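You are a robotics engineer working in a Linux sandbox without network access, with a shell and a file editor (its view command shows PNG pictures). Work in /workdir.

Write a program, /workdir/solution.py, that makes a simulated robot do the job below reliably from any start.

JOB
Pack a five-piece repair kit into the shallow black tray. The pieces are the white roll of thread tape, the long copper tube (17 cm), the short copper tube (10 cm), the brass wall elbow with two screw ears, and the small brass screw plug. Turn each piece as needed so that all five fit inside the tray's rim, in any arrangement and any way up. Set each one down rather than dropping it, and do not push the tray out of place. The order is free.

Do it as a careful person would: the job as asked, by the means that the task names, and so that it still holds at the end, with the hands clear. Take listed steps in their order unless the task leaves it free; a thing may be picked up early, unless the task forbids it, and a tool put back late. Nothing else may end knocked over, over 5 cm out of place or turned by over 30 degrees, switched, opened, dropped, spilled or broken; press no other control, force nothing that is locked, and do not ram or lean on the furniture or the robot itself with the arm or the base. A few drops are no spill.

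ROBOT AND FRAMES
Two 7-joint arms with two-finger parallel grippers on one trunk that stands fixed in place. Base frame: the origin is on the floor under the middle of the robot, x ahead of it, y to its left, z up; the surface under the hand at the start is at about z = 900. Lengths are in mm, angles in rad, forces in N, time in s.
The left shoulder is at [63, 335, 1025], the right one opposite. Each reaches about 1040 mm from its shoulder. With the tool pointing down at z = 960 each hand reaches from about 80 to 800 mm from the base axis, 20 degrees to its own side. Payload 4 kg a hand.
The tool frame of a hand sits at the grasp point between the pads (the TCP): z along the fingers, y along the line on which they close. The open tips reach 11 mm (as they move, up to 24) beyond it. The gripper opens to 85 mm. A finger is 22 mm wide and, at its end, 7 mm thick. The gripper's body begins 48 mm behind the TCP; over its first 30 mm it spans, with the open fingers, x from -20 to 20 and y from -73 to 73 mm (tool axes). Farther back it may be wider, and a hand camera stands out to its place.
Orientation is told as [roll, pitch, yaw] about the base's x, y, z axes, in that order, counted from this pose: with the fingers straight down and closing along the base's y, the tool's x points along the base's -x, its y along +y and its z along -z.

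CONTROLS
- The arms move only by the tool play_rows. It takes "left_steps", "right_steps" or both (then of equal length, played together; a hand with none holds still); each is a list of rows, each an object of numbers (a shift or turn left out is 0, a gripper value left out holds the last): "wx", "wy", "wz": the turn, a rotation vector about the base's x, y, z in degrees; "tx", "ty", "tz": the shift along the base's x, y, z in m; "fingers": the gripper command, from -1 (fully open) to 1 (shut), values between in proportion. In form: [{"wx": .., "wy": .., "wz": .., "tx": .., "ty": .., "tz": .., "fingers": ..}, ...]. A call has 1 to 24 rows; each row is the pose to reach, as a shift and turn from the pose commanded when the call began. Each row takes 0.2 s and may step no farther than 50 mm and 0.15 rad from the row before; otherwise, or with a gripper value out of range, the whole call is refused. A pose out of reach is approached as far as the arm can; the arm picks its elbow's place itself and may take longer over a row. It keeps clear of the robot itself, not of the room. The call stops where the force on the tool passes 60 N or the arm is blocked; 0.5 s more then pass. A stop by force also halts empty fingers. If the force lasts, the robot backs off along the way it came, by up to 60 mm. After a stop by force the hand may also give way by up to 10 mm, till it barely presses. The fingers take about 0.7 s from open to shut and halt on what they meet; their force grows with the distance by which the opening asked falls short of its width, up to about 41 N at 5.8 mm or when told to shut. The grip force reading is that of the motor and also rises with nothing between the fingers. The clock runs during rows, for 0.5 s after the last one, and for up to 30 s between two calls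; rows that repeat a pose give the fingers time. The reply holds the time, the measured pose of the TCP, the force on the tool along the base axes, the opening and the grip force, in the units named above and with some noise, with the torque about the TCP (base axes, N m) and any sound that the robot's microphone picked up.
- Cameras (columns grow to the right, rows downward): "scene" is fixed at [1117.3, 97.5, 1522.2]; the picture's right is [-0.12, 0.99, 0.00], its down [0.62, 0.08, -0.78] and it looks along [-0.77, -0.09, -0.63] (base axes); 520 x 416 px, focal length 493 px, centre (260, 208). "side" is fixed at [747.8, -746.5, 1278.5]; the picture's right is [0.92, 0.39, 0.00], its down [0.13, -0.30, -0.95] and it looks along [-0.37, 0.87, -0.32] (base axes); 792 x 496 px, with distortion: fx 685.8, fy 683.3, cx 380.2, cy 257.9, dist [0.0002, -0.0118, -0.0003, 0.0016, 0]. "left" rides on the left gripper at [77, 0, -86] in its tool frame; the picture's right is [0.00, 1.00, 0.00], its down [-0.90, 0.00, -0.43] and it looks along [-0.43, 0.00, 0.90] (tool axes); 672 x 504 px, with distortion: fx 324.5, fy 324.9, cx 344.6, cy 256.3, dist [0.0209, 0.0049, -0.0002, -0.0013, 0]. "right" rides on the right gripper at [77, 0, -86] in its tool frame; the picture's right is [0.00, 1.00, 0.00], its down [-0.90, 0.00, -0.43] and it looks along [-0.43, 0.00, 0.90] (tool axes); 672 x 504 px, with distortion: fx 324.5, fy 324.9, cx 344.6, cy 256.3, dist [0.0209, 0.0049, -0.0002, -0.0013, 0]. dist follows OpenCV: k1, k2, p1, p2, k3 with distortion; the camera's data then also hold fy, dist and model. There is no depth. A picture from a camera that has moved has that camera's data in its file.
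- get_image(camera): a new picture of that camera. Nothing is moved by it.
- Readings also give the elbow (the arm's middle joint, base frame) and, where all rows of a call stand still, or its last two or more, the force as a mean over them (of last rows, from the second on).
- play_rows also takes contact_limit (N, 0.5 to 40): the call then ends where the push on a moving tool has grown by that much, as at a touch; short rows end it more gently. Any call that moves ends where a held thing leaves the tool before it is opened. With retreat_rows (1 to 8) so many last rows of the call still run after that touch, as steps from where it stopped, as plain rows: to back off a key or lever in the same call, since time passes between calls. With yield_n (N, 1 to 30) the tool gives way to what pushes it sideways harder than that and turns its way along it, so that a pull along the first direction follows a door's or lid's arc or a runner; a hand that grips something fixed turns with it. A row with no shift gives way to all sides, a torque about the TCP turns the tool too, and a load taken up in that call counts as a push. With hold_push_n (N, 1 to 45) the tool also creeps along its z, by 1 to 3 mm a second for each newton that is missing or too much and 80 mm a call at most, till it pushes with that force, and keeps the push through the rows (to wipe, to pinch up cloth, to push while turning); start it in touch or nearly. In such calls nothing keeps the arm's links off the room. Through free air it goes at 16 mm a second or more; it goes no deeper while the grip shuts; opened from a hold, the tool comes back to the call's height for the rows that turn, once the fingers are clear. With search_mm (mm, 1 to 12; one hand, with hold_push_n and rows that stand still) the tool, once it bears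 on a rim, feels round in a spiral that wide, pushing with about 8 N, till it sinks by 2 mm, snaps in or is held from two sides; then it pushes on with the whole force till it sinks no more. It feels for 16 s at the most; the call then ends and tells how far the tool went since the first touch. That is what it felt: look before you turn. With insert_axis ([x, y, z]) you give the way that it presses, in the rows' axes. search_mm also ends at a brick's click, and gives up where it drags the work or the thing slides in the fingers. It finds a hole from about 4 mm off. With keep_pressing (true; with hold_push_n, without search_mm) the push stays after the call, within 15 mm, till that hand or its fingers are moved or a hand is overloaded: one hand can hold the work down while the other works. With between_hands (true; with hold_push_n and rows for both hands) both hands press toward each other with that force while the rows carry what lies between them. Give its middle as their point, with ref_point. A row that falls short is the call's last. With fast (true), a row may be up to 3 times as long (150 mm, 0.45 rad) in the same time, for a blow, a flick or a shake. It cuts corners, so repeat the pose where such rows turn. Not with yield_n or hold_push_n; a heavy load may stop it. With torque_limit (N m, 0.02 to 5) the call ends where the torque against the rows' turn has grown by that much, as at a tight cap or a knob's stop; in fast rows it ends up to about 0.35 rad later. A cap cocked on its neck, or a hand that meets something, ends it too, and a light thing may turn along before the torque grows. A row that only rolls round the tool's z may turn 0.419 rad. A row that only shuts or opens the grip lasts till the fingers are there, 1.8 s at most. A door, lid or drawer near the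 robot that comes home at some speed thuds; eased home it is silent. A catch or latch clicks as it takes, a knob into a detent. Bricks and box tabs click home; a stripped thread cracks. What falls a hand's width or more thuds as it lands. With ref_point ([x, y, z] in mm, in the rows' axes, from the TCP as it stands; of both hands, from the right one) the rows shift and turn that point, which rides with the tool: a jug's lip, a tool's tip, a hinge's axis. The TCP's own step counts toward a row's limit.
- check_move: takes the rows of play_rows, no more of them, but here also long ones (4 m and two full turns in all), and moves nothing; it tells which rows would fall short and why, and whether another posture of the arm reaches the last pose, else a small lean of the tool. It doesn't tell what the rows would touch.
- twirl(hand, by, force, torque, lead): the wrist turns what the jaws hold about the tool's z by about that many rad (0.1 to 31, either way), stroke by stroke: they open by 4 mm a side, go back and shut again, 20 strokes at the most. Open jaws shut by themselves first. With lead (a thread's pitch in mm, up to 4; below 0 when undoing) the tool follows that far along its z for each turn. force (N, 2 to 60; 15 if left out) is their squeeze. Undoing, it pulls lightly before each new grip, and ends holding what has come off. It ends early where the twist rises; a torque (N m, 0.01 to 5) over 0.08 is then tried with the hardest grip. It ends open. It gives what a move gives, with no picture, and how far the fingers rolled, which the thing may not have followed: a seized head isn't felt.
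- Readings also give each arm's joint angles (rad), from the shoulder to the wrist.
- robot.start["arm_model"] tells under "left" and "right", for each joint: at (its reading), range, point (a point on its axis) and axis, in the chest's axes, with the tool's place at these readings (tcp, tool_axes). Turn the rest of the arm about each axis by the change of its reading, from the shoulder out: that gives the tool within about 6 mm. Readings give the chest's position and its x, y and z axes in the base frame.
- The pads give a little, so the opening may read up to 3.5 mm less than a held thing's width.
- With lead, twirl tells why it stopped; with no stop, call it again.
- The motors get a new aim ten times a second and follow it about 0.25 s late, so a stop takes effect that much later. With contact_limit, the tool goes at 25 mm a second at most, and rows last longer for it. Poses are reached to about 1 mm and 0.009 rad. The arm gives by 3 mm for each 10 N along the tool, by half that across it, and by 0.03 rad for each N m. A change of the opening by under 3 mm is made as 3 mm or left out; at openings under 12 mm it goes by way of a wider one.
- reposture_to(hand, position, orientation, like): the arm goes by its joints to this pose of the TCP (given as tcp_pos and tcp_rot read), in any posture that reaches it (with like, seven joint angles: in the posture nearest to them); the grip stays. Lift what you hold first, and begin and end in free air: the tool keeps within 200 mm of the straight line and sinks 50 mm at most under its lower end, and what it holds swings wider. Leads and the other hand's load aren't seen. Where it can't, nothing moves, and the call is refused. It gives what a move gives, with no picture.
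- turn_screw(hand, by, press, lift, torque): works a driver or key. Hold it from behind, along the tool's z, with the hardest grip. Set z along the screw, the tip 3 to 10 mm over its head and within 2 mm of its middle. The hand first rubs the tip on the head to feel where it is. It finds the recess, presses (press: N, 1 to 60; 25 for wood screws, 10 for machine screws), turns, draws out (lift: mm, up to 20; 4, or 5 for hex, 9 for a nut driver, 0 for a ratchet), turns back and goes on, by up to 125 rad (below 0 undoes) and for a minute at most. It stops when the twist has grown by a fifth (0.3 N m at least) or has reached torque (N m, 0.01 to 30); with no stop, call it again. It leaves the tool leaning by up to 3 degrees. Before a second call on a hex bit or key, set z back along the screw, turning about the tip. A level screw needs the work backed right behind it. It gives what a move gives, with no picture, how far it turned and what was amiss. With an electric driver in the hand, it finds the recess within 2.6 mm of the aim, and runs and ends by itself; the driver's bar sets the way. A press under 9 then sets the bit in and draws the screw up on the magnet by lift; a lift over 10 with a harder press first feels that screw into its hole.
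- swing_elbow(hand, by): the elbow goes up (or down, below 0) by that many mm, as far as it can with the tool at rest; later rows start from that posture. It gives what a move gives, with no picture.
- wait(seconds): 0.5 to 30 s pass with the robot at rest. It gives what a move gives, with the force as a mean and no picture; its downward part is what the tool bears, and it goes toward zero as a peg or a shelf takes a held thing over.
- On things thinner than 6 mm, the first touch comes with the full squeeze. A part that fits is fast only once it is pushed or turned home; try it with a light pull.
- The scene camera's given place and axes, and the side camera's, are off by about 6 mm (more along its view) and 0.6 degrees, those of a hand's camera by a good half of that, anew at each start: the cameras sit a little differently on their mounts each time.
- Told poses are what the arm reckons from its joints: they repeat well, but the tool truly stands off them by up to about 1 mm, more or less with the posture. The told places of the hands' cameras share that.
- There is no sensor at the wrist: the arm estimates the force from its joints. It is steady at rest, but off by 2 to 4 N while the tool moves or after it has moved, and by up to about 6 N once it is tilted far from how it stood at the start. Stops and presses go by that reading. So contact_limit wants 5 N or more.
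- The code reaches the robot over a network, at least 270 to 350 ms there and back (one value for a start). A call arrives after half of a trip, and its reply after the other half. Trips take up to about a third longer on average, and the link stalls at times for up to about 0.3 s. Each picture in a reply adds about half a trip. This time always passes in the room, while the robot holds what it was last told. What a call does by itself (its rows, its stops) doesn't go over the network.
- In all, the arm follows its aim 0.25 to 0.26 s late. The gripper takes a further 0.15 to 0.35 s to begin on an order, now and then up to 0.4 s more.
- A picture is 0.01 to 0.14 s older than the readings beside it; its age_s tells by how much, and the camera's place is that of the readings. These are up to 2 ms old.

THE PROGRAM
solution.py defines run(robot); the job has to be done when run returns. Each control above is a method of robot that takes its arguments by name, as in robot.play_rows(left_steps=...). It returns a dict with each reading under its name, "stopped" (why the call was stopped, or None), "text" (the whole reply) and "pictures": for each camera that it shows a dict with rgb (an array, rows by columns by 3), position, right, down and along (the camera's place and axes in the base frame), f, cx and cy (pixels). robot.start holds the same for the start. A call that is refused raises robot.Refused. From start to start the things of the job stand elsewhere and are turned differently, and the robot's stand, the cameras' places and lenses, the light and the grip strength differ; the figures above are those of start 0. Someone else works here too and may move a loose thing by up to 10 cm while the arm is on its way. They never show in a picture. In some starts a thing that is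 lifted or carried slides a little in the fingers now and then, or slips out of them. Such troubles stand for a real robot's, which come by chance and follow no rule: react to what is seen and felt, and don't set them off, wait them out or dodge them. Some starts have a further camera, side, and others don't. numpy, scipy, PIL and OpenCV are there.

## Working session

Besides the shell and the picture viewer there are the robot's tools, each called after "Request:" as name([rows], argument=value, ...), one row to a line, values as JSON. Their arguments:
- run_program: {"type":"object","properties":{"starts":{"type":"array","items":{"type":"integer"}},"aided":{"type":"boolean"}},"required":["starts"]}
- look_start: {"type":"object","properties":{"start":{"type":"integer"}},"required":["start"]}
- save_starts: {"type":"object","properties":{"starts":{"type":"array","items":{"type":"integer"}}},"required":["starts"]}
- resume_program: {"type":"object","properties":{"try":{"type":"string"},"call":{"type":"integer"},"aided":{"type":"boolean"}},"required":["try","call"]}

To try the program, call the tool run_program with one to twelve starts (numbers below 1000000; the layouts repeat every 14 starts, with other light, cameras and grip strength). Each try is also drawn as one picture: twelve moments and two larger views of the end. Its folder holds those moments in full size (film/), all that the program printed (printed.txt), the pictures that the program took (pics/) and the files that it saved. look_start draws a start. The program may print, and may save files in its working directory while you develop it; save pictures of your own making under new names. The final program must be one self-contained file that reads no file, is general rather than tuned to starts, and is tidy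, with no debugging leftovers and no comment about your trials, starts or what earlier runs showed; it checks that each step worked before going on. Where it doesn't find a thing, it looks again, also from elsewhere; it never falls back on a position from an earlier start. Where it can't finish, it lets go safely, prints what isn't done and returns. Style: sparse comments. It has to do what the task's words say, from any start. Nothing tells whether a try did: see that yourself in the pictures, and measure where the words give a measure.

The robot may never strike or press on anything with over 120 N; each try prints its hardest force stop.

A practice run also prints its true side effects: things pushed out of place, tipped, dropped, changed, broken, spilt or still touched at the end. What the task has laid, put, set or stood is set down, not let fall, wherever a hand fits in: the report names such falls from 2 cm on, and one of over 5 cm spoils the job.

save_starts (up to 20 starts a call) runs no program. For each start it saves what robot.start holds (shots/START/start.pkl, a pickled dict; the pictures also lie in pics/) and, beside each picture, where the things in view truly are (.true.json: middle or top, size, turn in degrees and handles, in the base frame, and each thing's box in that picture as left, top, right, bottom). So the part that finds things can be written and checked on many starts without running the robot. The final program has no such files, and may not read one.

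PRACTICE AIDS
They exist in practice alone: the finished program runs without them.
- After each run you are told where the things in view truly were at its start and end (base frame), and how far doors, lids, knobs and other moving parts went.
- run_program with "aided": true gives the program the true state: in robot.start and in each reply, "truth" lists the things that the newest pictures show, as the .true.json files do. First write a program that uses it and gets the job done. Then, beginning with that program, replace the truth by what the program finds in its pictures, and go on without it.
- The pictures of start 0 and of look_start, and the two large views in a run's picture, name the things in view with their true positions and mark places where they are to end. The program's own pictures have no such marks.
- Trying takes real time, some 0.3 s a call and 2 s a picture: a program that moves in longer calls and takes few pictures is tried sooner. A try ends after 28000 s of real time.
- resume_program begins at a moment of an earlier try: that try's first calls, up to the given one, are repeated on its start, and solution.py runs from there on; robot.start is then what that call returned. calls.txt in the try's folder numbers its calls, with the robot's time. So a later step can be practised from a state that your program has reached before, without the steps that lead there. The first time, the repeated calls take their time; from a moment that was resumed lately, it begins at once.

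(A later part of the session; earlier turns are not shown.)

Request:
run_program(starts=[200,201,202,203,204,205,206])

```text
start 200: the program ran to its end; ended at 331 s after 194 calls; force stops 0; side effects: none; picture: runs/022_start200/film.png
truly, at the start (base frame, mm): roll of thread tape middle [550.0, 68.0, 907.0], turned -115.0 degrees; tube tray top [500.0, -165.0, 904.0], turned -82.0 degrees; long copper tube middle [566.0, 13.0, 908.0], turned -1.0 degrees; short copper tube middle [448.0, 348.0, 908.0], turned -23.0 degrees; hex brass wall elbow middle [609.0, 210.0, 916.0], turned -37.0 degrees; brass test plug middle [642.0, -257.0, 913.0], turned -44.0 degrees; tube tray middle [500.0, -165.0, 911.0], turned -82.0 degrees; sanding block middle [480.0, -380.0, 915.0], turned -85.0 degrees; hand cup brush middle [595.0, -393.0, 912.0], turned 82.0 degrees; new copper end cap middle [701.0, -131.0, 911.0], turned 110.0 degrees; scale power key middle [735.0, 120.0, 947.0], slid to -0.0 (shut 0.0, open 2.0); new copper end cap middle [708.0, -108.0, 911.0], turned 60.0 degrees; new copper end cap middle [720.0, -146.0, 911.0], turned -90.0 degrees; tin of end caps middle [720.0, -125.0, 925.0], turned -90.0 degrees; new copper end cap middle [720.0, -125.0, 911.0], turned 160.0 degrees; tare key middle [735.0, 75.0, 947.0], slid to -0.0 (shut 0.0, open 2.0)
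truly, at the end (base frame, mm): roll of thread tape middle [520.0, -116.0, 911.0], turned -149.0 degrees; tube tray top [500.0, -165.0, 904.0], turned -82.0 degrees; long copper tube middle [490.0, -167.0, 912.0], turned 98.0 degrees; short copper tube middle [465.0, -127.0, 912.0], turned -83.0 degrees; hex brass wall elbow middle [536.0, -220.0, 920.0], turned 83.0 degrees; brass test plug middle [469.0, -232.0, 917.0], turned -34.0 degrees; vice jaw middle [405.0, -720.0, 970.0], slid to 0.0 (shut 0.0, open 80.0); vice screw bar middle [330.0, -720.0, 946.0], turned to 0.0 degrees (shut 0.0, open 200.0); sanding block middle [480.0, -380.0, 915.0], turned -85.0 degrees; hand cup brush middle [595.0, -393.0, 912.0], turned 82.0 degrees; copper coupling middle [689.0, 497.0, 909.0], turned -113.0 degrees; copper coupling middle [710.0, 520.0, 909.0], turned -109.0 degrees; copper coupling middle [707.0, 491.0, 909.0], turned -111.0 degrees; copper coupling middle [701.0, 462.0, 909.0], turned -67.0 degrees
truly, parts that move: scale power key slides from 0 (shut) to 2 (open) mm: -0 at the start, -0 to -0 on the way, -0 at the end; tare key slides from 0 (shut) to 2 (open) mm: -0 at the start, -0 to -0 on the way, -0 at the end; brusher spindle brush turns from 0 (shut) to 360 (open) degrees: 0 at the start, 0 to 0 on the way, 0 at the end; sample key slides from 0 (shut) to 2 (open) mm: -0 at the start, -0 to -0 on the way, -0 at the end; brusher switch turns from -11 (shut) to 11 (open) degrees: -11 at the start, -11 to -11 on the way, -11 at the end; vice jaw slides from 0 (shut) to 80 (open) mm: 0 at the start, 0 to 0 on the way, 0 at the end; vice screw bar turns from 0 (shut) to 200 (open) degrees: 0 at the start, 0 to 0 on the way, 0 at the end
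tape: it is no longer where it was seen
All five pieces are in the tray.

start 201: the program ran to its end; ended at 339 s after 185 calls; force stops 0; side effects: none; picture: runs/022_start201/film.png
truly, at the start (base frame, mm): roll of thread tape middle [550.0, 53.0, 907.0], turned 84.0 degrees; tube tray top [441.0, -142.0, 904.0], turned 63.0 degrees; long copper tube middle [490.0, 116.0, 908.0], turned -172.0 degrees; short copper tube middle [384.0, 365.0, 908.0], turned 30.0 degrees; hex brass wall elbow middle [537.0, 188.0, 916.0], turned 157.0 degrees; brass test plug middle [721.0, -398.0, 913.0], turned -170.0 degrees; tube tray middle [441.0, -142.0, 911.0], turned 63.0 degrees; sanding block middle [430.0, -380.0, 915.0], turned -85.0 degrees; hand cup brush middle [545.0, -393.0, 912.0], turned 82.0 degrees; new copper end cap middle [651.0, -131.0, 911.0], turned 110.0 degrees; new copper end cap middle [658.0, -108.0, 911.0], turned 60.0 degrees; tin of end caps middle [670.0, -125.0, 925.0], turned -90.0 degrees; new copper end cap middle [670.0, -125.0, 911.0], turned 160.0 degrees; new copper end cap middle [689.0, -131.0, 911.0], turned -40.0 degrees; new copper end cap middle [682.0, -108.0, 911.0], turned 10.0 degrees; brusher spindle brush middle [772.0, -310.0, 1025.0], turned to 0.0 degrees (shut 0.0, open 360.0)
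truly, at the end (base frame, mm): roll of thread tape middle [487.0, -114.0, 911.0], turned 58.0 degrees; tube tray top [441.0, -142.0, 904.0], turned 63.0 degrees; long copper tube middle [432.0, -138.0, 912.0], turned -118.0 degrees; short copper tube middle [434.0, -94.0, 912.0], turned -117.0 degrees; hex brass wall elbow middle [441.0, -210.0, 920.0], turned 63.0 degrees; brass test plug middle [377.0, -177.0, 917.0], turned 108.0 degrees; vice jaw middle [355.0, -720.0, 970.0], slid to 0.0 (shut 0.0, open 80.0); vice screw bar middle [280.0, -720.0, 946.0], turned to 0.0 degrees (shut 0.0, open 200.0); sanding block middle [430.0, -380.0, 915.0], turned -85.0 degrees; batch card middle [560.0, -520.0, 900.0], turned 0.0 degrees; hand cup brush middle [545.0, -393.0, 912.0], turned 82.0 degrees; copper coupling middle [639.0, 497.0, 909.0], turned -113.0 degrees; copper coupling middle [660.0, 520.0, 909.0], turned -109.0 degrees; copper coupling middle [657.0, 491.0, 909.0], turned -111.0 degrees; copper coupling middle [651.0, 462.0, 909.0], turned -67.0 degrees; rubber stamp middle [680.0, -590.0, 939.0], turned -90.0 degrees
truly, parts that move: brusher spindle brush turns from 0 (shut) to 360 (open) degrees: 0 at the start, 0 to 0 on the way, 0 at the end; brusher switch turns from -11 (shut) to 11 (open) degrees: -11 at the start, -11 to -11 on the way, -11 at the end; scale power key slides from 0 (shut) to 2 (open) mm: -0 at the start, -0 to -0 on the way, -0 at the end; tare key slides from 0 (shut) to 2 (open) mm: -0 at the start, -0 to -0 on the way, -0 at the end; vice jaw slides from 0 (shut) to 80 (open) mm: 0 at the start, 0 to 0 on the way, 0 at the end; vice screw bar turns from 0 (shut) to 200 (open) degrees: 0 at the start, 0 to 0 on the way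, 0 at the end; sample key slides from 0 (shut) to 2 (open) mm: -0 at the start, -0 to -0 on the way, -0 at the end; top drawer of the right unit slides from 0 (shut) to 475 (open) mm: 0 at the start, 0 to 0 on the way, 0 at the end
All five pieces are in the tray.

start 202: the program ran to its end; ended at 334 s after 183 calls; force stops 0; side effects: none; picture: runs/022_start202/film.png
truly, at the start (base frame, mm): roll of thread tape middle [623.0, 69.0, 907.0], turned -105.0 degrees; tube tray top [499.0, -138.0, 904.0], turned -140.0 degrees; long copper tube middle [496.0, 75.0, 908.0], turned -106.0 degrees; short copper tube middle [436.0, 463.0, 908.0], turned 76.0 degrees; hex brass wall elbow middle [578.0, 184.0, 916.0], turned 89.0 degrees; brass test plug middle [864.0, -157.0, 913.0], turned 56.0 degrees; tube tray middle [499.0, -138.0, 911.0], turned -140.0 degrees; sanding block middle [480.0, -380.0, 915.0], turned -85.0 degrees; scale power key middle [735.0, 120.0, 947.0], slid to -0.0 (shut 0.0, open 2.0); tare key middle [735.0, 75.0, 947.0], slid to -0.0 (shut 0.0, open 2.0); sample key middle [735.0, 28.0, 947.0], slid to -0.0 (shut 0.0, open 2.0); hand cup brush middle [595.0, -393.0, 912.0], turned 82.0 degrees; new copper end cap middle [700.0, -131.0, 911.0], turned 110.0 degrees; new copper end cap middle [708.0, -109.0, 911.0], turned 60.0 degrees; new copper end cap middle [720.0, -146.0, 911.0], turned -90.0 degrees; tin of end caps middle [720.0, -125.0, 925.0], turned -90.0 degrees
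truly, at the end (base frame, mm): roll of thread tape middle [483.0, -189.0, 911.0], turned -157.0 degrees; tube tray top [499.0, -138.0, 904.0], turned -140.0 degrees; long copper tube middle [494.0, -130.0, 912.0], turned 40.0 degrees; short copper tube middle [449.0, -142.0, 912.0], turned -140.0 degrees; hex brass wall elbow middle [565.0, -124.0, 920.0], turned 40.0 degrees; brass test plug middle [521.0, -68.0, 917.0], turned 168.0 degrees; vice jaw middle [404.0, -720.0, 970.0], slid to 0.0 (shut 0.0, open 80.0); vice screw bar middle [330.0, -720.0, 946.0], turned to 0.0 degrees (shut 0.0, open 200.0); sanding block middle [480.0, -380.0, 915.0], turned -85.0 degrees; batch card middle [610.0, -520.0, 900.0], turned 0.0 degrees; hand cup brush middle [595.0, -393.0, 912.0], turned 82.0 degrees; copper coupling middle [689.0, 497.0, 909.0], turned -113.0 degrees; copper coupling middle [710.0, 520.0, 909.0], turned -109.0 degrees
truly, parts that move: scale power key slides from 0 (shut) to 2 (open) mm: -0 at the start, -0 to -0 on the way, -0 at the end; tare key slides from 0 (shut) to 2 (open) mm: -0 at the start, -0 to -0 on the way, -0 at the end; sample key slides from 0 (shut) to 2 (open) mm: -0 at the start, -0 to -0 on the way, -0 at the end; brusher spindle brush turns from 0 (shut) to 360 (open) degrees: 0 at the start, 0 to 0 on the way, 0 at the end; brusher switch turns from -11 (shut) to 11 (open) degrees: -11 at the start, -11 to -11 on the way, -11 at the end; vice jaw slides from 0 (shut) to 80 (open) mm: 0 at the start, 0 to 0 on the way, 0 at the end; vice screw bar turns from 0 (shut) to 200 (open) degrees: 0 at the start, 0 to 0 on the way, 0 at the end
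All five pieces are in the tray.

start 203: the program ran to its end; ended at 317 s after 178 calls; force stops 0; side effects: none; picture: runs/022_start203/film.png
truly, at the start (base frame, mm): roll of thread tape middle [395.0, 228.0, 907.0], turned -61.0 degrees; tube tray top [480.0, -110.0, 904.0], turned -90.0 degrees; long copper tube middle [397.0, 82.0, 908.0], turned 137.0 degrees; short copper tube middle [574.0, 385.0, 908.0], turned -145.0 degrees; hex brass wall elbow middle [572.0, 222.0, 916.0], turned 101.0 degrees; brass test plug middle [692.0, -414.0, 913.0], turned 99.0 degrees; tube tray middle [480.0, -110.0, 911.0], turned -90.0 degrees; sanding block middle [430.0, -330.0, 915.0], turned -85.0 degrees; scale power key middle [685.0, 170.0, 947.0], slid to -0.0 (shut 0.0, open 2.0); tare key middle [685.0, 125.0, 947.0], slid to -0.0 (shut 0.0, open 2.0); sample key middle [685.0, 78.0, 947.0], slid to -0.0 (shut 0.0, open 2.0); hand cup brush middle [545.0, -343.0, 912.0], turned 82.0 degrees; new copper end cap middle [650.0, -81.0, 911.0], turned 110.0 degrees; copper coupling middle [711.0, 406.0, 909.0], turned -93.0 degrees; new copper end cap middle [658.0, -59.0, 911.0], turned 60.0 degrees; copper coupling middle [675.0, 456.0, 909.0], turned -90.0 degrees
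truly, at the end (base frame, mm): roll of thread tape middle [506.0, -65.0, 911.0], turned -106.0 degrees; tube tray top [480.0, -110.0, 904.0], turned -90.0 degrees; long copper tube middle [470.0, -112.0, 912.0], turned 90.0 degrees; short copper tube middle [450.0, -67.0, 912.0], turned -90.0 degrees; hex brass wall elbow middle [511.0, -171.0, 920.0], turned 90.0 degrees; brass test plug middle [441.0, -173.0, 917.0], turned 127.0 degrees; vice jaw middle [354.0, -670.0, 970.0], slid to 0.0 (shut 0.0, open 80.0); vice screw bar middle [280.0, -670.0, 946.0], turned to 0.0 degrees (shut 0.0, open 200.0); sanding block middle [430.0, -330.0, 915.0], turned -85.0 degrees; batch card middle [560.0, -470.0, 900.0], turned 0.0 degrees; hand cup brush middle [545.0, -343.0, 912.0], turned 82.0 degrees; copper coupling middle [639.0, 547.0, 909.0], turned -113.0 degrees; copper coupling middle [651.0, 512.0, 909.0], turned -67.0 degrees; copper coupling middle [657.0, 541.0, 909.0], turned -111.0 degrees; copper coupling middle [660.0, 570.0, 909.0], turned -109.0 degrees; rubber stamp middle [680.0, -540.0, 939.0], turned -90.0 degrees
truly, parts that move: scale power key slides from 0 (shut) to 2 (open) mm: -0 at the start, -0 to -0 on the way, -0 at the end; tare key slides from 0 (shut) to 2 (open) mm: -0 at the start, -0 to -0 on the way, -0 at the end; sample key slides from 0 (shut) to 2 (open) mm: -0 at the start, -0 to -0 on the way, -0 at the end; brusher spindle brush turns from 0 (shut) to 360 (open) degrees: 0 at the start, 0 to 0 on the way, 0 at the end; brusher switch turns from -11 (shut) to 11 (open) degrees: -11 at the start, -11 to -11 on the way, -11 at the end; vice jaw slides from 0 (shut) to 80 (open) mm: 0 at the start, 0 to 0 on the way, 0 at the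 end; vice screw bar turns from 0 (shut) to 200 (open) degrees: 0 at the start, 0 to 0 on the way, 0 at the end
All five pieces are in the tray.

start 204: the program ran to its end; ended at 334 s after 186 calls; force stops 0; side effects: none; picture: runs/022_start204/film.png
truly, at the start (base frame, mm): roll of thread tape middle [515.0, 87.0, 907.0], turned 52.0 degrees; tube tray top [442.0, -132.0, 904.0], turned 56.0 degrees; long copper tube middle [383.0, 129.0, 908.0], turned 66.0 degrees; short copper tube middle [519.0, 370.0, 908.0], turned 21.0 degrees; hex brass wall elbow middle [482.0, 193.0, 916.0], turned -140.0 degrees; brass test plug middle [491.0, -294.0, 913.0], turned 86.0 degrees; tube tray middle [442.0, -132.0, 911.0], turned 56.0 degrees; scale power key middle [685.0, 120.0, 947.0], slid to -0.0 (shut 0.0, open 2.0); tare key middle [685.0, 75.0, 947.0], slid to -0.0 (shut 0.0, open 2.0); sample key middle [685.0, 28.0, 947.0], slid to -0.0 (shut 0.0, open 2.0); sanding block middle [430.0, -380.0, 915.0], turned -85.0 degrees; copper coupling middle [711.0, 356.0, 909.0], turned -93.0 degrees; copper coupling middle [675.0, 406.0, 909.0], turned -90.0 degrees; copper coupling middle [697.0, 402.0, 909.0], turned -71.0 degrees; copper coupling middle [673.0, 429.0, 909.0], turned 178.0 degrees; new copper end cap middle [650.0, -131.0, 911.0], turned 110.0 degrees
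truly, at the end (base frame, mm): roll of thread tape middle [489.0, -112.0, 911.0], turned 15.0 degrees; tube tray top [442.0, -132.0, 904.0], turned 56.0 degrees; long copper tube middle [435.0, -127.0, 912.0], turned -124.0 degrees; short copper tube middle [442.0, -82.0, 912.0], turned -124.0 degrees; hex brass wall elbow middle [435.0, -201.0, 920.0], turned -124.0 degrees; brass test plug middle [373.0, -161.0, 917.0], turned -165.0 degrees; vice jaw middle [354.0, -720.0, 970.0], slid to 0.0 (shut 0.0, open 80.0); vice screw bar middle [280.0, -720.0, 946.0], turned to 0.0 degrees (shut 0.0, open 200.0); sanding block middle [430.0, -380.0, 915.0], turned -85.0 degrees; hand cup brush middle [545.0, -393.0, 912.0], turned 82.0 degrees; copper coupling middle [639.0, 497.0, 909.0], turned -113.0 degrees; copper coupling middle [660.0, 520.0, 909.0], turned -109.0 degrees; copper coupling middle [657.0, 491.0, 909.0], turned -111.0 degrees; copper coupling middle [651.0, 462.0, 909.0], turned -67.0 degrees; copper slip coupling middle [668.0, 547.0, 909.0], turned -110.0 degrees; copper coupling middle [675.0, 484.0, 909.0], turned -112.0 degrees
truly, parts that move: scale power key slides from 0 (shut) to 2 (open) mm: -0 at the start, -0 to -0 on the way, -0 at the end; tare key slides from 0 (shut) to 2 (open) mm: -0 at the start, -0 to -0 on the way, -0 at the end; sample key slides from 0 (shut) to 2 (open) mm: -0 at the start, -0 to -0 on the way, -0 at the end; brusher spindle brush turns from 0 (shut) to 360 (open) degrees: 0 at the start, 0 to 0 on the way, 0 at the end; brusher switch turns from -11 (shut) to 11 (open) degrees: -11 at the start, -11 to -11 on the way, -11 at the end; vice jaw slides from 0 (shut) to 80 (open) mm: 0 at the start, 0 to 0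 on the way, 0 at the end; vice screw bar turns from 0 (shut) to 200 (open) degrees: 0 at the start, 0 to 0 on the way, 0 at the end
All five pieces are in the tray.

start 205: the program ran to its end; ended at 353 s after 201 calls; force stops 0; side effects: none; picture: runs/022_start205/film.png
truly, at the start (base frame, mm): roll of thread tape middle [520.0, 28.0, 907.0], turned 13.0 degrees; tube tray top [486.0, -135.0, 904.0], turned -10.0 degrees; long copper tube middle [382.0, 144.0, 908.0], turned -87.0 degrees; short copper tube middle [506.0, 469.0, 908.0], turned -57.0 degrees; hex brass wall elbow middle [498.0, 215.0, 916.0], turned 98.0 degrees; brass test plug middle [575.0, -288.0, 913.0], turned 178.0 degrees; tube tray middle [486.0, -135.0, 911.0], turned -10.0 degrees; sanding block middle [430.0, -380.0, 915.0], turned -85.0 degrees; new copper end cap middle [650.0, -131.0, 911.0], turned 110.0 degrees; scale power key middle [685.0, 120.0, 947.0], slid to -0.0 (shut 0.0, open 2.0); new copper end cap middle [658.0, -109.0, 911.0], turned 60.0 degrees; tin of end caps middle [670.0, -125.0, 925.0], turned -90.0 degrees; tare key middle [685.0, 75.0, 947.0], slid to -0.0 (shut 0.0, open 2.0); new copper end cap middle [670.0, -146.0, 911.0], turned -90.0 degrees; new copper end cap middle [670.0, -125.0, 911.0], turned 160.0 degrees; new copper end cap middle [682.0, -109.0, 911.0], turned 10.0 degrees
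truly, at the end (base frame, mm): roll of thread tape middle [437.0, -155.0, 911.0], turned -100.0 degrees; tube tray top [486.0, -135.0, 904.0], turned -10.0 degrees; long copper tube middle [492.0, -126.0, 912.0], turned 170.0 degrees; short copper tube middle [451.0, -100.0, 912.0], turned 170.0 degrees; hex brass wall elbow middle [540.0, -175.0, 920.0], turned 20.0 degrees; brass test plug middle [555.0, -105.0, 917.0], turned 38.0 degrees; vice jaw middle [354.0, -720.0, 970.0], slid to 0.0 (shut 0.0, open 80.0); vice screw bar middle [280.0, -720.0, 946.0], turned to 0.0 degrees (shut 0.0, open 200.0); sanding block middle [430.0, -380.0, 915.0], turned -85.0 degrees; batch card middle [560.0, -520.0, 900.0], turned 0.0 degrees; hand cup brush middle [545.0, -393.0, 912.0], turned 82.0 degrees; copper coupling middle [639.0, 497.0, 909.0], turned -113.0 degrees; copper coupling middle [660.0, 520.0, 909.0], turned -109.0 degrees; copper coupling middle [657.0, 491.0, 909.0], turned -111.0 degrees; copper coupling middle [651.0, 462.0, 909.0], turned -67.0 degrees; rubber stamp middle [680.0, -590.0, 939.0], turned -90.0 degrees
truly, parts that move: scale power key slides from 0 (shut) to 2 (open) mm: -0 at the start, -0 to -0 on the way, -0 at the end; tare key slides from 0 (shut) to 2 (open) mm: -0 at the start, -0 to -0 on the way, -0 at the end; brusher spindle brush turns from 0 (shut) to 360 (open) degrees: 0 at the start, 0 to 0 on the way, 0 at the end; brusher switch turns from -11 (shut) to 11 (open) degrees: -11 at the start, -11 to -11 on the way, -11 at the end; vice jaw slides from 0 (shut) to 80 (open) mm: 0 at the start, 0 to 0 on the way, 0 at the end; vice screw bar turns from 0 (shut) to 200 (open) degrees: 0 at the start, 0 to 0 on the way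, 0 at the end; sample key slides from 0 (shut) to 2 (open) mm: -0 at the start, -0 to -0 on the way, -0 at the end
elbow: it is no longer where it was seen
All five pieces are in the tray.

start 206: the program ran to its end; ended at 319 s after 177 calls; force stops 0; side effects: none; picture: runs/022_start206/film.png
truly, at the start (base frame, mm): roll of thread tape middle [539.0, 21.0, 907.0], turned 56.0 degrees; tube tray top [486.0, -178.0, 904.0], turned -2.0 degrees; long copper tube middle [530.0, -68.0, 908.0], turned 14.0 degrees; short copper tube middle [536.0, 370.0, 908.0], turned 114.0 degrees; hex brass wall elbow middle [591.0, 119.0, 916.0], turned -165.0 degrees; brass test plug middle [658.0, -279.0, 913.0], turned 121.0 degrees; tube tray middle [486.0, -178.0, 911.0], turned -2.0 degrees; sanding block middle [480.0, -430.0, 915.0], turned -85.0 degrees; scale power key middle [735.0, 70.0, 947.0], slid to -0.0 (shut 0.0, open 2.0); tare key middle [735.0, 25.0, 947.0], slid to -0.0 (shut 0.0, open 2.0); sample key middle [735.0, -22.0, 947.0], slid to -0.0 (shut 0.0, open 2.0); hand cup brush middle [595.0, -443.0, 912.0], turned 82.0 degrees; copper coupling middle [725.0, 356.0, 909.0], turned -90.0 degrees; copper coupling middle [761.0, 306.0, 909.0], turned -93.0 degrees; copper coupling middle [723.0, 379.0, 909.0], turned 178.0 degrees; copper coupling middle [747.0, 352.0, 909.0], turned -71.0 degrees
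truly, at the end (base frame, mm): roll of thread tape middle [441.0, -205.0, 911.0], turned 143.0 degrees; tube tray top [486.0, -178.0, 904.0], turned -2.0 degrees; long copper tube middle [487.0, -170.0, 912.0], turned -2.0 degrees; short copper tube middle [445.0, -148.0, 912.0], turned -3.0 degrees; hex brass wall elbow middle [543.0, -211.0, 920.0], turned -168.0 degrees; brass test plug middle [550.0, -142.0, 917.0], turned -143.0 degrees; vice jaw middle [404.0, -770.0, 970.0], slid to 0.0 (shut 0.0, open 80.0); vice screw bar middle [330.0, -770.0, 946.0], turned to 0.0 degrees (shut 0.0, open 200.0); sanding block middle [480.0, -430.0, 915.0], turned -85.0 degrees; hand cup brush middle [595.0, -443.0, 912.0], turned 82.0 degrees; batch card middle [610.0, -570.0, 900.0], turned 0.0 degrees; copper coupling middle [689.0, 447.0, 909.0], turned -113.0 degrees
truly, parts that move: scale power key slides from 0 (shut) to 2 (open) mm: -0 at the start, -0 to -0 on the way, -0 at the end; tare key slides from 0 (shut) to 2 (open) mm: -0 at the start, -0 to -0 on the way, -0 at the end; sample key slides from 0 (shut) to 2 (open) mm: -0 at the start, -0 to -0 on the way, -0 at the end; brusher spindle brush turns from 0 (shut) to 360 (open) degrees: 0 at the start, 0 to 0 on the way, 0 at the end; vice jaw slides from 0 (shut) to 80 (open) mm: 0 at the start, 0 to 0 on the way, 0 at the end; vice screw bar turns from 0 (shut) to 200 (open) degrees: 0 at the start, 0 to 0 on the way, 0 at the end; brusher switch turns from -11 (shut) to 11 (open) degrees: -11 at the start, -11 to -11 on the way, -11 at the end
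All five pieces are in the tray.
```

View /workdir/runs/022_start200/film.png

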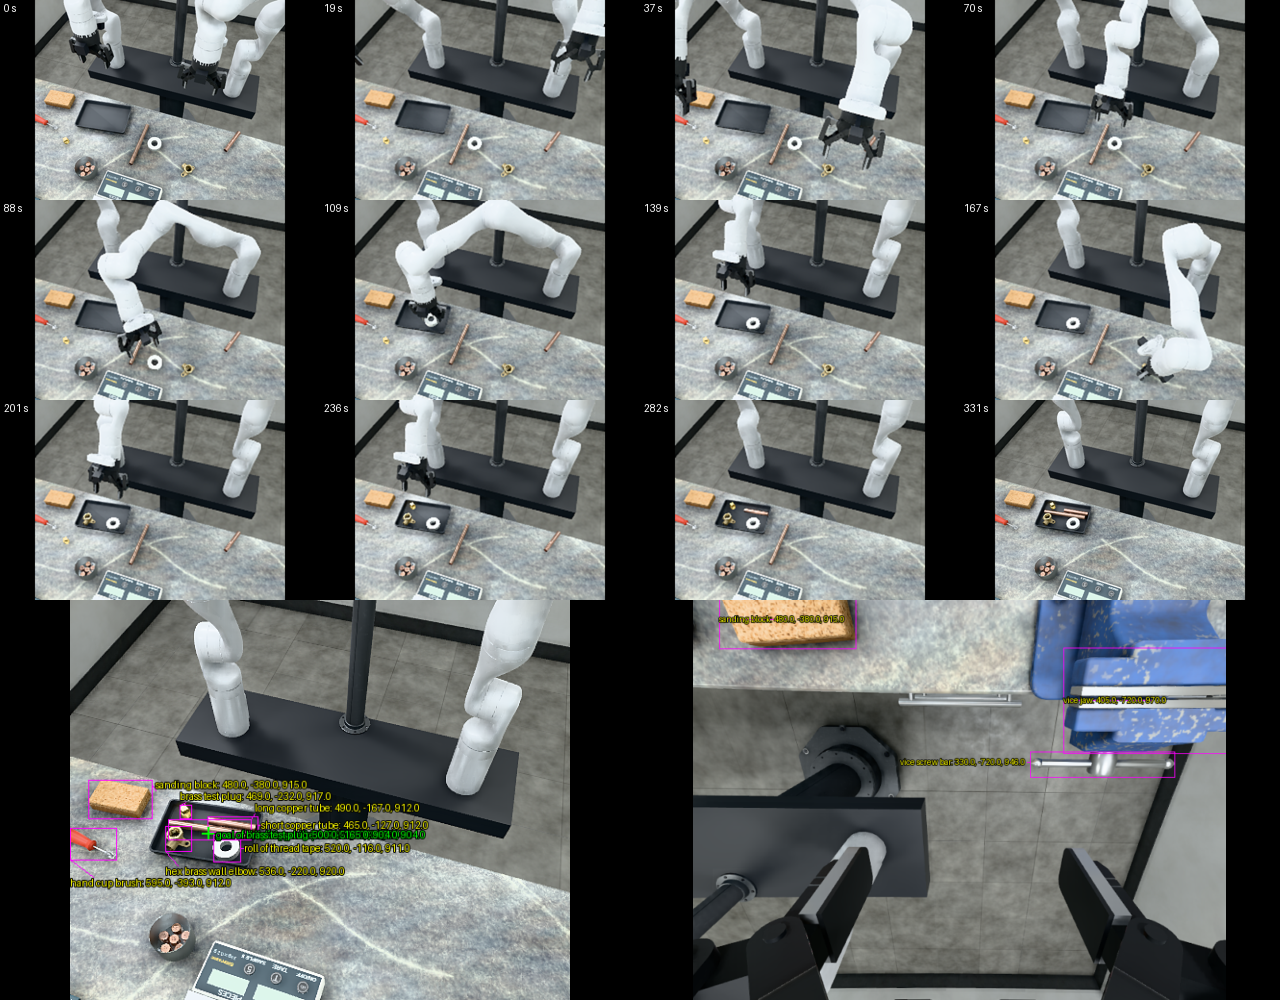

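Request:
run_program(starts=[207,208,209,210,211,212,213])

```text
start 207: the program ran to its end; ended at 316 s after 188 calls; force stops 0; side effects: none; picture: runs/023_start207/film.png
truly, at the start (base frame, mm): roll of thread tape middle [570.0, 69.0, 907.0], turned -130.0 degrees; tube tray top [492.0, -212.0, 904.0], turned 1.0 degrees; long copper tube middle [484.0, 62.0, 908.0], turned 94.0 degrees; short copper tube middle [564.0, 426.0, 908.0], turned 70.0 degrees; hex brass wall elbow middle [564.0, 142.0, 916.0], turned 177.0 degrees; brass test plug middle [770.0, -169.0, 913.0], turned -3.0 degrees; tube tray middle [492.0, -212.0, 911.0], turned 1.0 degrees; sanding block middle [430.0, -380.0, 915.0], turned -85.0 degrees; hand cup brush middle [545.0, -393.0, 912.0], turned 82.0 degrees; new copper end cap middle [650.0, -131.0, 911.0], turned 110.0 degrees; scale power key middle [685.0, 120.0, 947.0], slid to -0.0 (shut 0.0, open 2.0); tare key middle [685.0, 75.0, 947.0], slid to -0.0 (shut 0.0, open 2.0); new copper end cap middle [670.0, -146.0, 911.0], turned -90.0 degrees; tin of end caps middle [670.0, -125.0, 925.0], turned -90.0 degrees; sample key middle [685.0, 28.0, 947.0], slid to -0.0 (shut 0.0, open 2.0); new copper end cap middle [670.0, -125.0, 911.0], turned 160.0 degrees
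truly, at the end (base frame, mm): roll of thread tape middle [447.0, -240.0, 911.0], turned -71.0 degrees; tube tray top [492.0, -212.0, 904.0], turned 1.0 degrees; long copper tube middle [491.0, -203.0, 912.0], turned -179.0 degrees; short copper tube middle [451.0, -185.0, 912.0], turned 0.0 degrees; hex brass wall elbow middle [552.0, -244.0, 920.0], turned -179.0 degrees; brass test plug middle [554.0, -170.0, 917.0], turned 47.0 degrees; vice jaw middle [354.0, -720.0, 970.0], slid to 0.0 (shut 0.0, open 80.0); vice screw bar middle [280.0, -720.0, 946.0], turned to 0.0 degrees (shut 0.0, open 200.0); sanding block middle [430.0, -380.0, 915.0], turned -85.0 degrees; batch card middle [560.0, -520.0, 900.0], turned 0.0 degrees; hand cup brush middle [545.0, -393.0, 912.0], turned 82.0 degrees; copper coupling middle [639.0, 497.0, 909.0], turned -113.0 degrees; copper coupling middle [660.0, 520.0, 909.0], turned -109.0 degrees; copper coupling middle [657.0, 491.0, 909.0], turned -111.0 degrees; copper coupling middle [651.0, 462.0, 909.0], turned -67.0 degrees; copper slip coupling middle [668.0, 547.0, 909.0], turned -110.0 degrees
truly, parts that move: scale power key slides from 0 (shut) to 2 (open) mm: -0 at the start, -0 to -0 on the way, -0 at the end; tare key slides from 0 (shut) to 2 (open) mm: -0 at the start, -0 to -0 on the way, -0 at the end; sample key slides from 0 (shut) to 2 (open) mm: -0 at the start, -0 to -0 on the way, -0 at the end; brusher spindle brush turns from 0 (shut) to 360 (open) degrees: 0 at the start, 0 to 0 on the way, 0 at the end; brusher switch turns from -11 (shut) to 11 (open) degrees: -11 at the start, -11 to -11 on the way, -11 at the end; vice jaw slides from 0 (shut) to 80 (open) mm: 0 at the start, 0 to 0 on the way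, 0 at the end; vice screw bar turns from 0 (shut) to 200 (open) degrees: 0 at the start, 0 to 0 on the way, 0 at the end
tape: it is no longer where it was seen
All five pieces are in the tray.

start 208: the program ran to its end; ended at 314 s after 178 calls; force stops 0; side effects: none; picture: runs/023_start208/film.png
truly, at the start (base frame, mm): roll of thread tape middle [571.0, 40.0, 907.0], turned -170.0 degrees; tube tray top [511.0, -116.0, 904.0], turned -14.0 degrees; long copper tube middle [465.0, 101.0, 908.0], turned -75.0 degrees; short copper tube middle [421.0, 246.0, 908.0], turned -7.0 degrees; hex brass wall elbow middle [556.0, 199.0, 916.0], turned 22.0 degrees; brass test plug middle [681.0, -256.0, 913.0], turned 36.0 degrees; tube tray middle [511.0, -116.0, 911.0], turned -14.0 degrees; sanding block middle [430.0, -380.0, 915.0], turned -85.0 degrees; hand cup brush middle [545.0, -393.0, 912.0], turned 82.0 degrees; new copper end cap middle [650.0, -131.0, 911.0], turned 110.0 degrees; scale power key middle [685.0, 120.0, 947.0], slid to -0.0 (shut 0.0, open 2.0); new copper end cap middle [658.0, -109.0, 911.0], turned 60.0 degrees; new copper end cap middle [670.0, -146.0, 911.0], turned -90.0 degrees; tin of end caps middle [670.0, -125.0, 925.0], turned -90.0 degrees; tare key middle [685.0, 75.0, 947.0], slid to -0.0 (shut 0.0, open 2.0); new copper end cap middle [670.0, -125.0, 911.0], turned 160.0 degrees
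truly, at the end (base frame, mm): roll of thread tape middle [461.0, -132.0, 911.0], turned 90.0 degrees; tube tray top [511.0, -116.0, 904.0], turned -14.0 degrees; long copper tube middle [513.0, -108.0, 912.0], turned -15.0 degrees; short copper tube middle [479.0, -79.0, 912.0], turned -15.0 degrees; hex brass wall elbow middle [561.0, -160.0, 920.0], turned 15.0 degrees; brass test plug middle [580.0, -93.0, 917.0], turned -158.0 degrees; vice jaw middle [354.0, -720.0, 970.0], slid to 0.0 (shut 0.0, open 80.0); vice screw bar middle [280.0, -720.0, 946.0], turned to 0.0 degrees (shut 0.0, open 200.0); sanding block middle [430.0, -380.0, 915.0], turned -85.0 degrees; batch card middle [560.0, -520.0, 900.0], turned 0.0 degrees; hand cup brush middle [545.0, -393.0, 912.0], turned 82.0 degrees; copper coupling middle [639.0, 497.0, 909.0], turned -113.0 degrees; copper coupling middle [660.0, 520.0, 909.0], turned -109.0 degrees; copper coupling middle [657.0, 491.0, 909.0], turned -111.0 degrees; copper coupling middle [651.0, 462.0, 909.0], turned -67.0 degrees; rubber stamp middle [680.0, -590.0, 939.0], turned -90.0 degrees
truly, parts that move: scale power key slides from 0 (shut) to 2 (open) mm: -0 at the start, -0 to -0 on the way, -0 at the end; tare key slides from 0 (shut) to 2 (open) mm: -0 at the start, -0 to -0 on the way, -0 at the end; brusher spindle brush turns from 0 (shut) to 360 (open) degrees: 0 at the start, 0 to 0 on the way, 0 at the end; brusher switch turns from -11 (shut) to 11 (open) degrees: -11 at the start, -11 to -11 on the way, -11 at the end; vice jaw slides from 0 (shut) to 80 (open) mm: 0 at the start, 0 to 0 on the way, 0 at the end; vice screw bar turns from 0 (shut) to 200 (open) degrees: 0 at the start, 0 to 0 on the way,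 0 at the end; sample key slides from 0 (shut) to 2 (open) mm: -0 at the start, -0 to -0 on the way, -0 at the end
All five pieces are in the tray.

start 209: the program ran to its end; ended at 333 s after 182 calls; force stops 0; side effects: none; picture: runs/023_start209/film.png
truly, at the start (base frame, mm): roll of thread tape middle [358.0, 222.0, 907.0], turned 12.0 degrees; tube tray top [385.0, -127.0, 904.0], turned -46.0 degrees; long copper tube middle [350.0, 86.0, 908.0], turned 52.0 degrees; short copper tube middle [477.0, 510.0, 908.0], turned -47.0 degrees; hex brass wall elbow middle [464.0, 196.0, 916.0], turned 30.0 degrees; brass test plug middle [615.0, -384.0, 913.0], turned 50.0 degrees; tube tray middle [385.0, -127.0, 911.0], turned -46.0 degrees; sanding block middle [380.0, -330.0, 915.0], turned -85.0 degrees; scale power key middle [635.0, 170.0, 947.0], slid to -0.0 (shut 0.0, open 2.0); tare key middle [635.0, 125.0, 947.0], slid to -0.0 (shut 0.0, open 2.0); sample key middle [635.0, 78.0, 947.0], slid to -0.0 (shut 0.0, open 2.0); hand cup brush middle [495.0, -343.0, 912.0], turned 82.0 degrees; new copper end cap middle [600.0, -81.0, 911.0], turned 110.0 degrees; new copper end cap middle [620.0, -96.0, 911.0], turned -90.0 degrees; tin of end caps middle [620.0, -75.0, 925.0], turned -90.0 degrees; new copper end cap middle [608.0, -59.0, 911.0], turned 60.0 degrees
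truly, at the end (base frame, mm): roll of thread tape middle [333.0, -116.0, 911.0], turned -172.0 degrees; tube tray top [385.0, -127.0, 904.0], turned -46.0 degrees; long copper tube middle [393.0, -123.0, 912.0], turned 134.0 degrees; short copper tube middle [377.0, -78.0, 912.0], turned -45.0 degrees; hex brass wall elbow middle [405.0, -192.0, 920.0], turned -46.0 degrees; brass test plug middle [457.0, -143.0, 917.0], turned 94.0 degrees; vice jaw middle [304.0, -670.0, 970.0], slid to 0.0 (shut 0.0, open 80.0); vice screw bar middle [230.0, -670.0, 946.0], turned to 0.0 degrees (shut 0.0, open 200.0); batch card middle [510.0, -470.0, 900.0], turned 0.0 degrees; sanding block middle [380.0, -330.0, 915.0], turned -85.0 degrees; hand cup brush middle [495.0, -343.0, 912.0], turned 82.0 degrees; copper coupling middle [589.0, 547.0, 909.0], turned -113.0 degrees; copper coupling middle [601.0, 512.0, 909.0], turned -67.0 degrees; copper coupling middle [607.0, 541.0, 909.0], turned -111.0 degrees; copper coupling middle [610.0, 570.0, 909.0], turned -109.0 degrees; rubber stamp middle [630.0, -540.0, 939.0], turned -90.0 degrees
truly, parts that move: scale power key slides from 0 (shut) to 2 (open) mm: -0 at the start, -0 to -0 on the way, -0 at the end; tare key slides from 0 (shut) to 2 (open) mm: -0 at the start, -0 to -0 on the way, -0 at the end; sample key slides from 0 (shut) to 2 (open) mm: -0 at the start, -0 to -0 on the way, -0 at the end; brusher spindle brush turns from 0 (shut) to 360 (open) degrees: 0 at the start, 0 to 0 on the way, 0 at the end; brusher switch turns from -11 (shut) to 11 (open) degrees: -11 at the start, -11 to -11 on the way, -11 at the end; vice jaw slides from 0 (shut) to 80 (open) mm: 0 at the start, 0 to 0 on the way, 0 at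 the end; vice screw bar turns from 0 (shut) to 200 (open) degrees: 0 at the start, 0 to 0 on the way, 0 at the end
All five pieces are in the tray.

start 210: the program ran to its end; ended at 352 s after 207 calls; force stops 0; side effects: none; picture: runs/023_start210/film.png
truly, at the start (base frame, mm): roll of thread tape middle [571.0, -41.0, 907.0], turned 173.0 degrees; tube tray top [400.0, -178.0, 904.0], turned -86.0 degrees; long copper tube middle [389.0, 95.0, 908.0], turned 77.0 degrees; short copper tube middle [579.0, 223.0, 908.0], turned -168.0 degrees; hex brass wall elbow middle [552.0, 158.0, 916.0], turned -172.0 degrees; brass test plug middle [753.0, -146.0, 913.0], turned 65.0 degrees; tube tray middle [400.0, -178.0, 911.0], turned -86.0 degrees; sanding block middle [430.0, -430.0, 915.0], turned -85.0 degrees; new copper end cap middle [650.0, -181.0, 911.0], turned 110.0 degrees; new copper end cap middle [658.0, -159.0, 911.0], turned 60.0 degrees; tin of end caps middle [670.0, -175.0, 925.0], turned -90.0 degrees; new copper end cap middle [670.0, -175.0, 911.0], turned 160.0 degrees; new copper end cap middle [682.0, -159.0, 911.0], turned 10.0 degrees; new copper end cap middle [689.0, -181.0, 911.0], turned -40.0 degrees; hand cup brush middle [545.0, -443.0, 912.0], turned 82.0 degrees; sample key middle [685.0, -22.0, 947.0], slid to -0.0 (shut 0.0, open 2.0)
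truly, at the end (base frame, mm): roll of thread tape middle [424.0, -131.0, 911.0], turned -175.0 degrees; tube tray top [400.0, -178.0, 904.0], turned -86.0 degrees; long copper tube middle [391.0, -180.0, 912.0], turned 94.0 degrees; short copper tube middle [369.0, -138.0, 912.0], turned 94.0 degrees; hex brass wall elbow middle [436.0, -237.0, 920.0], turned -86.0 degrees; brass test plug middle [365.0, -243.0, 917.0], turned 77.0 degrees; vice jaw middle [354.0, -770.0, 970.0], slid to 0.0 (shut 0.0, open 80.0); sanding block middle [430.0, -430.0, 915.0], turned -85.0 degrees; vice screw bar middle [280.0, -770.0, 946.0], turned to 0.0 degrees (shut 0.0, open 200.0); hand cup brush middle [545.0, -443.0, 912.0], turned 82.0 degrees; copper coupling middle [639.0, 447.0, 909.0], turned -113.0 degrees; copper coupling middle [660.0, 470.0, 909.0], turned -109.0 degrees; copper slip coupling middle [668.0, 497.0, 909.0], turned -110.0 degrees; copper coupling middle [657.0, 441.0, 909.0], turned -111.0 degrees; copper coupling middle [651.0, 412.0, 909.0], turned -67.0 degrees; copper coupling middle [685.0, 521.0, 909.0], turned -176.0 degrees
truly, parts that move: sample key slides from 0 (shut) to 2 (open) mm: -0 at the start, -0 to -0 on the way, -0 at the end; brusher spindle brush turns from 0 (shut) to 360 (open) degrees: 0 at the start, 0 to 0 on the way, 0 at the end; scale power key slides from 0 (shut) to 2 (open) mm: -0 at the start, -0 to -0 on the way, -0 at the end; brusher switch turns from -11 (shut) to 11 (open) degrees: -11 at the start, -11 to -11 on the way, -11 at the end; tare key slides from 0 (shut) to 2 (open) mm: -0 at the start, -0 to -0 on the way, -0 at the end; vice jaw slides from 0 (shut) to 80 (open) mm: 0 at the start, 0 to 0 on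 the way, 0 at the end; vice screw bar turns from 0 (shut) to 200 (open) degrees: 0 at the start, 0 to 0 on the way, 0 at the end
elbow: the left arm stopped: stopped in row 3 (left hand): the held thing left the tool; the commanded pose is now the measured one
plug: it is no longer where it was seen
All five pieces are in the tray.

start 211: the program ran to its end; ended at 301 s after 175 calls; force stops 0; side effects: none; picture: runs/023_start211/film.png
truly, at the start (base frame, mm): roll of thread tape middle [499.0, -33.0, 907.0], turned 22.0 degrees; tube tray top [525.0, -199.0, 904.0], turned 89.0 degrees; long copper tube middle [438.0, 202.0, 908.0], turned 123.0 degrees; short copper tube middle [491.0, 403.0, 908.0], turned -36.0 degrees; hex brass wall elbow middle [391.0, -12.0, 916.0], turned -92.0 degrees; brass test plug middle [375.0, -264.0, 913.0], turned 53.0 degrees; scale power key middle [685.0, 120.0, 947.0], slid to -0.0 (shut 0.0, open 2.0); tare key middle [685.0, 75.0, 947.0], slid to -0.0 (shut 0.0, open 2.0); sanding block middle [430.0, -380.0, 915.0], turned -85.0 degrees; sample key middle [685.0, 28.0, 947.0], slid to -0.0 (shut 0.0, open 2.0); tube tray middle [525.0, -199.0, 911.0], turned 89.0 degrees; hand cup brush middle [545.0, -393.0, 912.0], turned 82.0 degrees; new copper end cap middle [658.0, -109.0, 911.0], turned 60.0 degrees; copper coupling middle [711.0, 356.0, 909.0], turned -93.0 degrees; new copper end cap middle [650.0, -131.0, 911.0], turned 110.0 degrees; copper coupling middle [675.0, 406.0, 909.0], turned -90.0 degrees
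truly, at the end (base frame, mm): roll of thread tape middle [555.0, -155.0, 911.0], turned 44.0 degrees; tube tray top [525.0, -199.0, 904.0], turned 89.0 degrees; long copper tube middle [517.0, -200.0, 912.0], turned 89.0 degrees; short copper tube middle [498.0, -157.0, 912.0], turned 89.0 degrees; hex brass wall elbow middle [557.0, -262.0, 920.0], turned -91.0 degrees; brass test plug middle [484.0, -262.0, 917.0], turned 126.0 degrees; vice jaw middle [354.0, -720.0, 970.0], slid to 0.0 (shut 0.0, open 80.0); vice screw bar middle [280.0, -720.0, 946.0], turned to 0.0 degrees (shut 0.0, open 200.0); sanding block middle [430.0, -380.0, 915.0], turned -85.0 degrees; batch card middle [560.0, -520.0, 900.0], turned 0.0 degrees; hand cup brush middle [545.0, -393.0, 912.0], turned 82.0 degrees; copper coupling middle [639.0, 497.0, 909.0], turned -113.0 degrees; copper coupling middle [660.0, 520.0, 909.0], turned -109.0 degrees; copper coupling middle [657.0, 491.0, 909.0], turned -111.0 degrees; copper coupling middle [651.0, 462.0, 909.0], turned -67.0 degrees; copper slip coupling middle [668.0, 547.0, 909.0], turned -110.0 degrees
truly, parts that move: scale power key slides from 0 (shut) to 2 (open) mm: -0 at the start, -0 to -0 on the way, -0 at the end; tare key slides from 0 (shut) to 2 (open) mm: -0 at the start, -0 to -0 on the way, -0 at the end; sample key slides from 0 (shut) to 2 (open) mm: -0 at the start, -0 to -0 on the way, -0 at the end; brusher spindle brush turns from 0 (shut) to 360 (open) degrees: 0 at the start, 0 to 0 on the way, 0 at the end; brusher switch turns from -11 (shut) to 11 (open) degrees: -11 at the start, -11 to -11 on the way, -11 at the end; vice jaw slides from 0 (shut) to 80 (open) mm: 0 at the start, 0 to 0 on the way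, 0 at the end; vice screw bar turns from 0 (shut) to 200 (open) degrees: 0 at the start, 0 to 0 on the way, 0 at the end
All five pieces are in the tray.

start 212: the program ran to its end; ended at 296 s after 173 calls; force stops 0; side effects: none; picture: runs/023_start212/film.png
truly, at the start (base frame, mm): roll of thread tape middle [566.0, 67.0, 907.0], turned 118.0 degrees; tube tray top [437.0, 7.0, 904.0], turned 99.0 degrees; long copper tube middle [413.0, 255.0, 908.0], turned -88.0 degrees; short copper tube middle [414.0, 396.0, 908.0], turned 31.0 degrees; hex brass wall elbow middle [498.0, 192.0, 916.0], turned 156.0 degrees; brass test plug middle [587.0, -181.0, 913.0], turned -141.0 degrees; tube tray middle [437.0, 7.0, 911.0], turned 99.0 degrees; new copper end cap middle [650.0, -81.0, 911.0], turned 110.0 degrees; sanding block middle [430.0, -330.0, 915.0], turned -85.0 degrees; new copper end cap middle [658.0, -59.0, 911.0], turned 60.0 degrees; tin of end caps middle [670.0, -75.0, 925.0], turned -90.0 degrees; new copper end cap middle [670.0, -96.0, 911.0], turned -90.0 degrees; new copper end cap middle [670.0, -75.0, 911.0], turned 160.0 degrees; new copper end cap middle [682.0, -59.0, 911.0], turned 10.0 degrees; new copper end cap middle [689.0, -81.0, 911.0], turned -40.0 degrees; hand cup brush middle [545.0, -343.0, 912.0], turned 82.0 degrees
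truly, at the end (base frame, mm): roll of thread tape middle [457.0, 57.0, 911.0], turned -26.0 degrees; tube tray top [437.0, 7.0, 904.0], turned 99.0 degrees; long copper tube middle [429.0, 4.0, 912.0], turned -80.0 degrees; short copper tube middle [402.0, 43.0, 912.0], turned -81.0 degrees; hex brass wall elbow middle [477.0, -47.0, 920.0], turned 99.0 degrees; brass test plug middle [408.0, -62.0, 917.0], turned -131.0 degrees; vice jaw middle [354.0, -670.0, 970.0], slid to 0.0 (shut 0.0, open 80.0); vice screw bar middle [280.0, -670.0, 946.0], turned to 0.0 degrees (shut 0.0, open 200.0); sanding block middle [430.0, -330.0, 915.0], turned -85.0 degrees; batch card middle [560.0, -470.0, 900.0], turned 0.0 degrees; hand cup brush middle [545.0, -343.0, 912.0], turned 82.0 degrees; copper coupling middle [639.0, 547.0, 909.0], turned -113.0 degrees; copper coupling middle [651.0, 512.0, 909.0], turned -67.0 degrees; copper coupling middle [657.0, 541.0, 909.0], turned -111.0 degrees; copper coupling middle [660.0, 570.0, 909.0], turned -109.0 degrees; copper slip coupling middle [668.0, 597.0, 909.0], turned -110.0 degrees
truly, parts that move: scale power key slides from 0 (shut) to 2 (open) mm: -0 at the start, -0 to -0 on the way, -0 at the end; brusher spindle brush turns from 0 (shut) to 360 (open) degrees: 0 at the start, 0 to 0 on the way, 0 at the end; tare key slides from 0 (shut) to 2 (open) mm: -0 at the start, -0 to -0 on the way, -0 at the end; brusher switch turns from -11 (shut) to 11 (open) degrees: -11 at the start, -11 to -11 on the way, -11 at the end; vice jaw slides from 0 (shut) to 80 (open) mm: 0 at the start, 0 to 0 on the way, 0 at the end; vice screw bar turns from 0 (shut) to 200 (open) degrees: 0 at the start, 0 to 0 on the way, 0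 at the end; sample key slides from 0 (shut) to 2 (open) mm: -0 at the start, -0 to -0 on the way, -0 at the end
All five pieces are in the tray.

start 213: the program ran to its end; ended at 375 s after 204 calls; force stops 0; side effects: none; picture: runs/023_start213/film.png
truly, at the start (base frame, mm): roll of thread tape middle [514.0, 65.0, 907.0], turned 15.0 degrees; tube tray top [439.0, -129.0, 904.0], turned -69.0 degrees; long copper tube middle [437.0, 85.0, 908.0], turned 83.0 degrees; short copper tube middle [534.0, 369.0, 908.0], turned -170.0 degrees; hex brass wall elbow middle [539.0, 186.0, 916.0], turned -83.0 degrees; brass test plug middle [660.0, -445.0, 913.0], turned -128.0 degrees; tube tray middle [439.0, -129.0, 911.0], turned -69.0 degrees; scale power key middle [685.0, 120.0, 947.0], slid to -0.0 (shut 0.0, open 2.0); tare key middle [685.0, 75.0, 947.0], slid to -0.0 (shut 0.0, open 2.0); sample key middle [685.0, 28.0, 947.0], slid to -0.0 (shut 0.0, open 2.0); sanding block middle [430.0, -380.0, 915.0], turned -85.0 degrees; new copper end cap middle [658.0, -108.0, 911.0], turned 60.0 degrees; copper coupling middle [710.0, 356.0, 909.0], turned -93.0 degrees; tin of end caps middle [670.0, -125.0, 925.0], turned -90.0 degrees; new copper end cap middle [670.0, -146.0, 911.0], turned -90.0 degrees; new copper end cap middle [670.0, -125.0, 911.0], turned 160.0 degrees
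truly, at the end (base frame, mm): roll of thread tape middle [451.0, -77.0, 911.0], turned -147.0 degrees; tube tray top [439.0, -129.0, 904.0], turned -69.0 degrees; long copper tube middle [432.0, -134.0, 912.0], turned -69.0 degrees; short copper tube middle [398.0, -101.0, 912.0], turned 111.0 degrees; hex brass wall elbow middle [489.0, -172.0, 920.0], turned 126.0 degrees; brass test plug middle [425.0, -201.0, 917.0], turned -112.0 degrees; vice jaw middle [355.0, -720.0, 970.0], slid to 0.0 (shut 0.0, open 80.0); vice screw bar middle [280.0, -720.0, 946.0], turned to 0.0 degrees (shut 0.0, open 200.0); sanding block middle [430.0, -380.0, 915.0], turned -85.0 degrees; batch card middle [560.0, -520.0, 900.0], turned 0.0 degrees; hand cup brush middle [545.0, -393.0, 912.0], turned 82.0 degrees; copper coupling middle [639.0, 497.0, 909.0], turned -113.0 degrees; copper coupling middle [657.0, 491.0, 909.0], turned -111.0 degrees; copper coupling middle [651.0, 462.0, 909.0], turned -67.0 degrees; rubber stamp middle [680.0, -590.0, 939.0], turned -90.0 degrees; copper coupling middle [675.0, 484.0, 909.0], turned -112.0 degrees
truly, parts that move: scale power key slides from 0 (shut) to 2 (open) mm: -0 at the start, -0 to -0 on the way, -0 at the end; tare key slides from 0 (shut) to 2 (open) mm: -0 at the start, -0 to -0 on the way, -0 at the end; sample key slides from 0 (shut) to 2 (open) mm: -0 at the start, -0 to -0 on the way, -0 at the end; brusher spindle brush turns from 0 (shut) to 360 (open) degrees: 0 at the start, 0 to 0 on the way, 0 at the end; brusher switch turns from -11 (shut) to 11 (open) degrees: -11 at the start, -11 to -11 on the way, -11 at the end; vice jaw slides from 0 (shut) to 80 (open) mm: 0 at the start, 0 to 0 on the way, 0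 at the end; vice screw bar turns from 0 (shut) to 200 (open) degrees: 0 at the start, 0 to 0 on the way, 0 at the end
tape: it is no longer where it was seen
All five pieces are in the tray.
```

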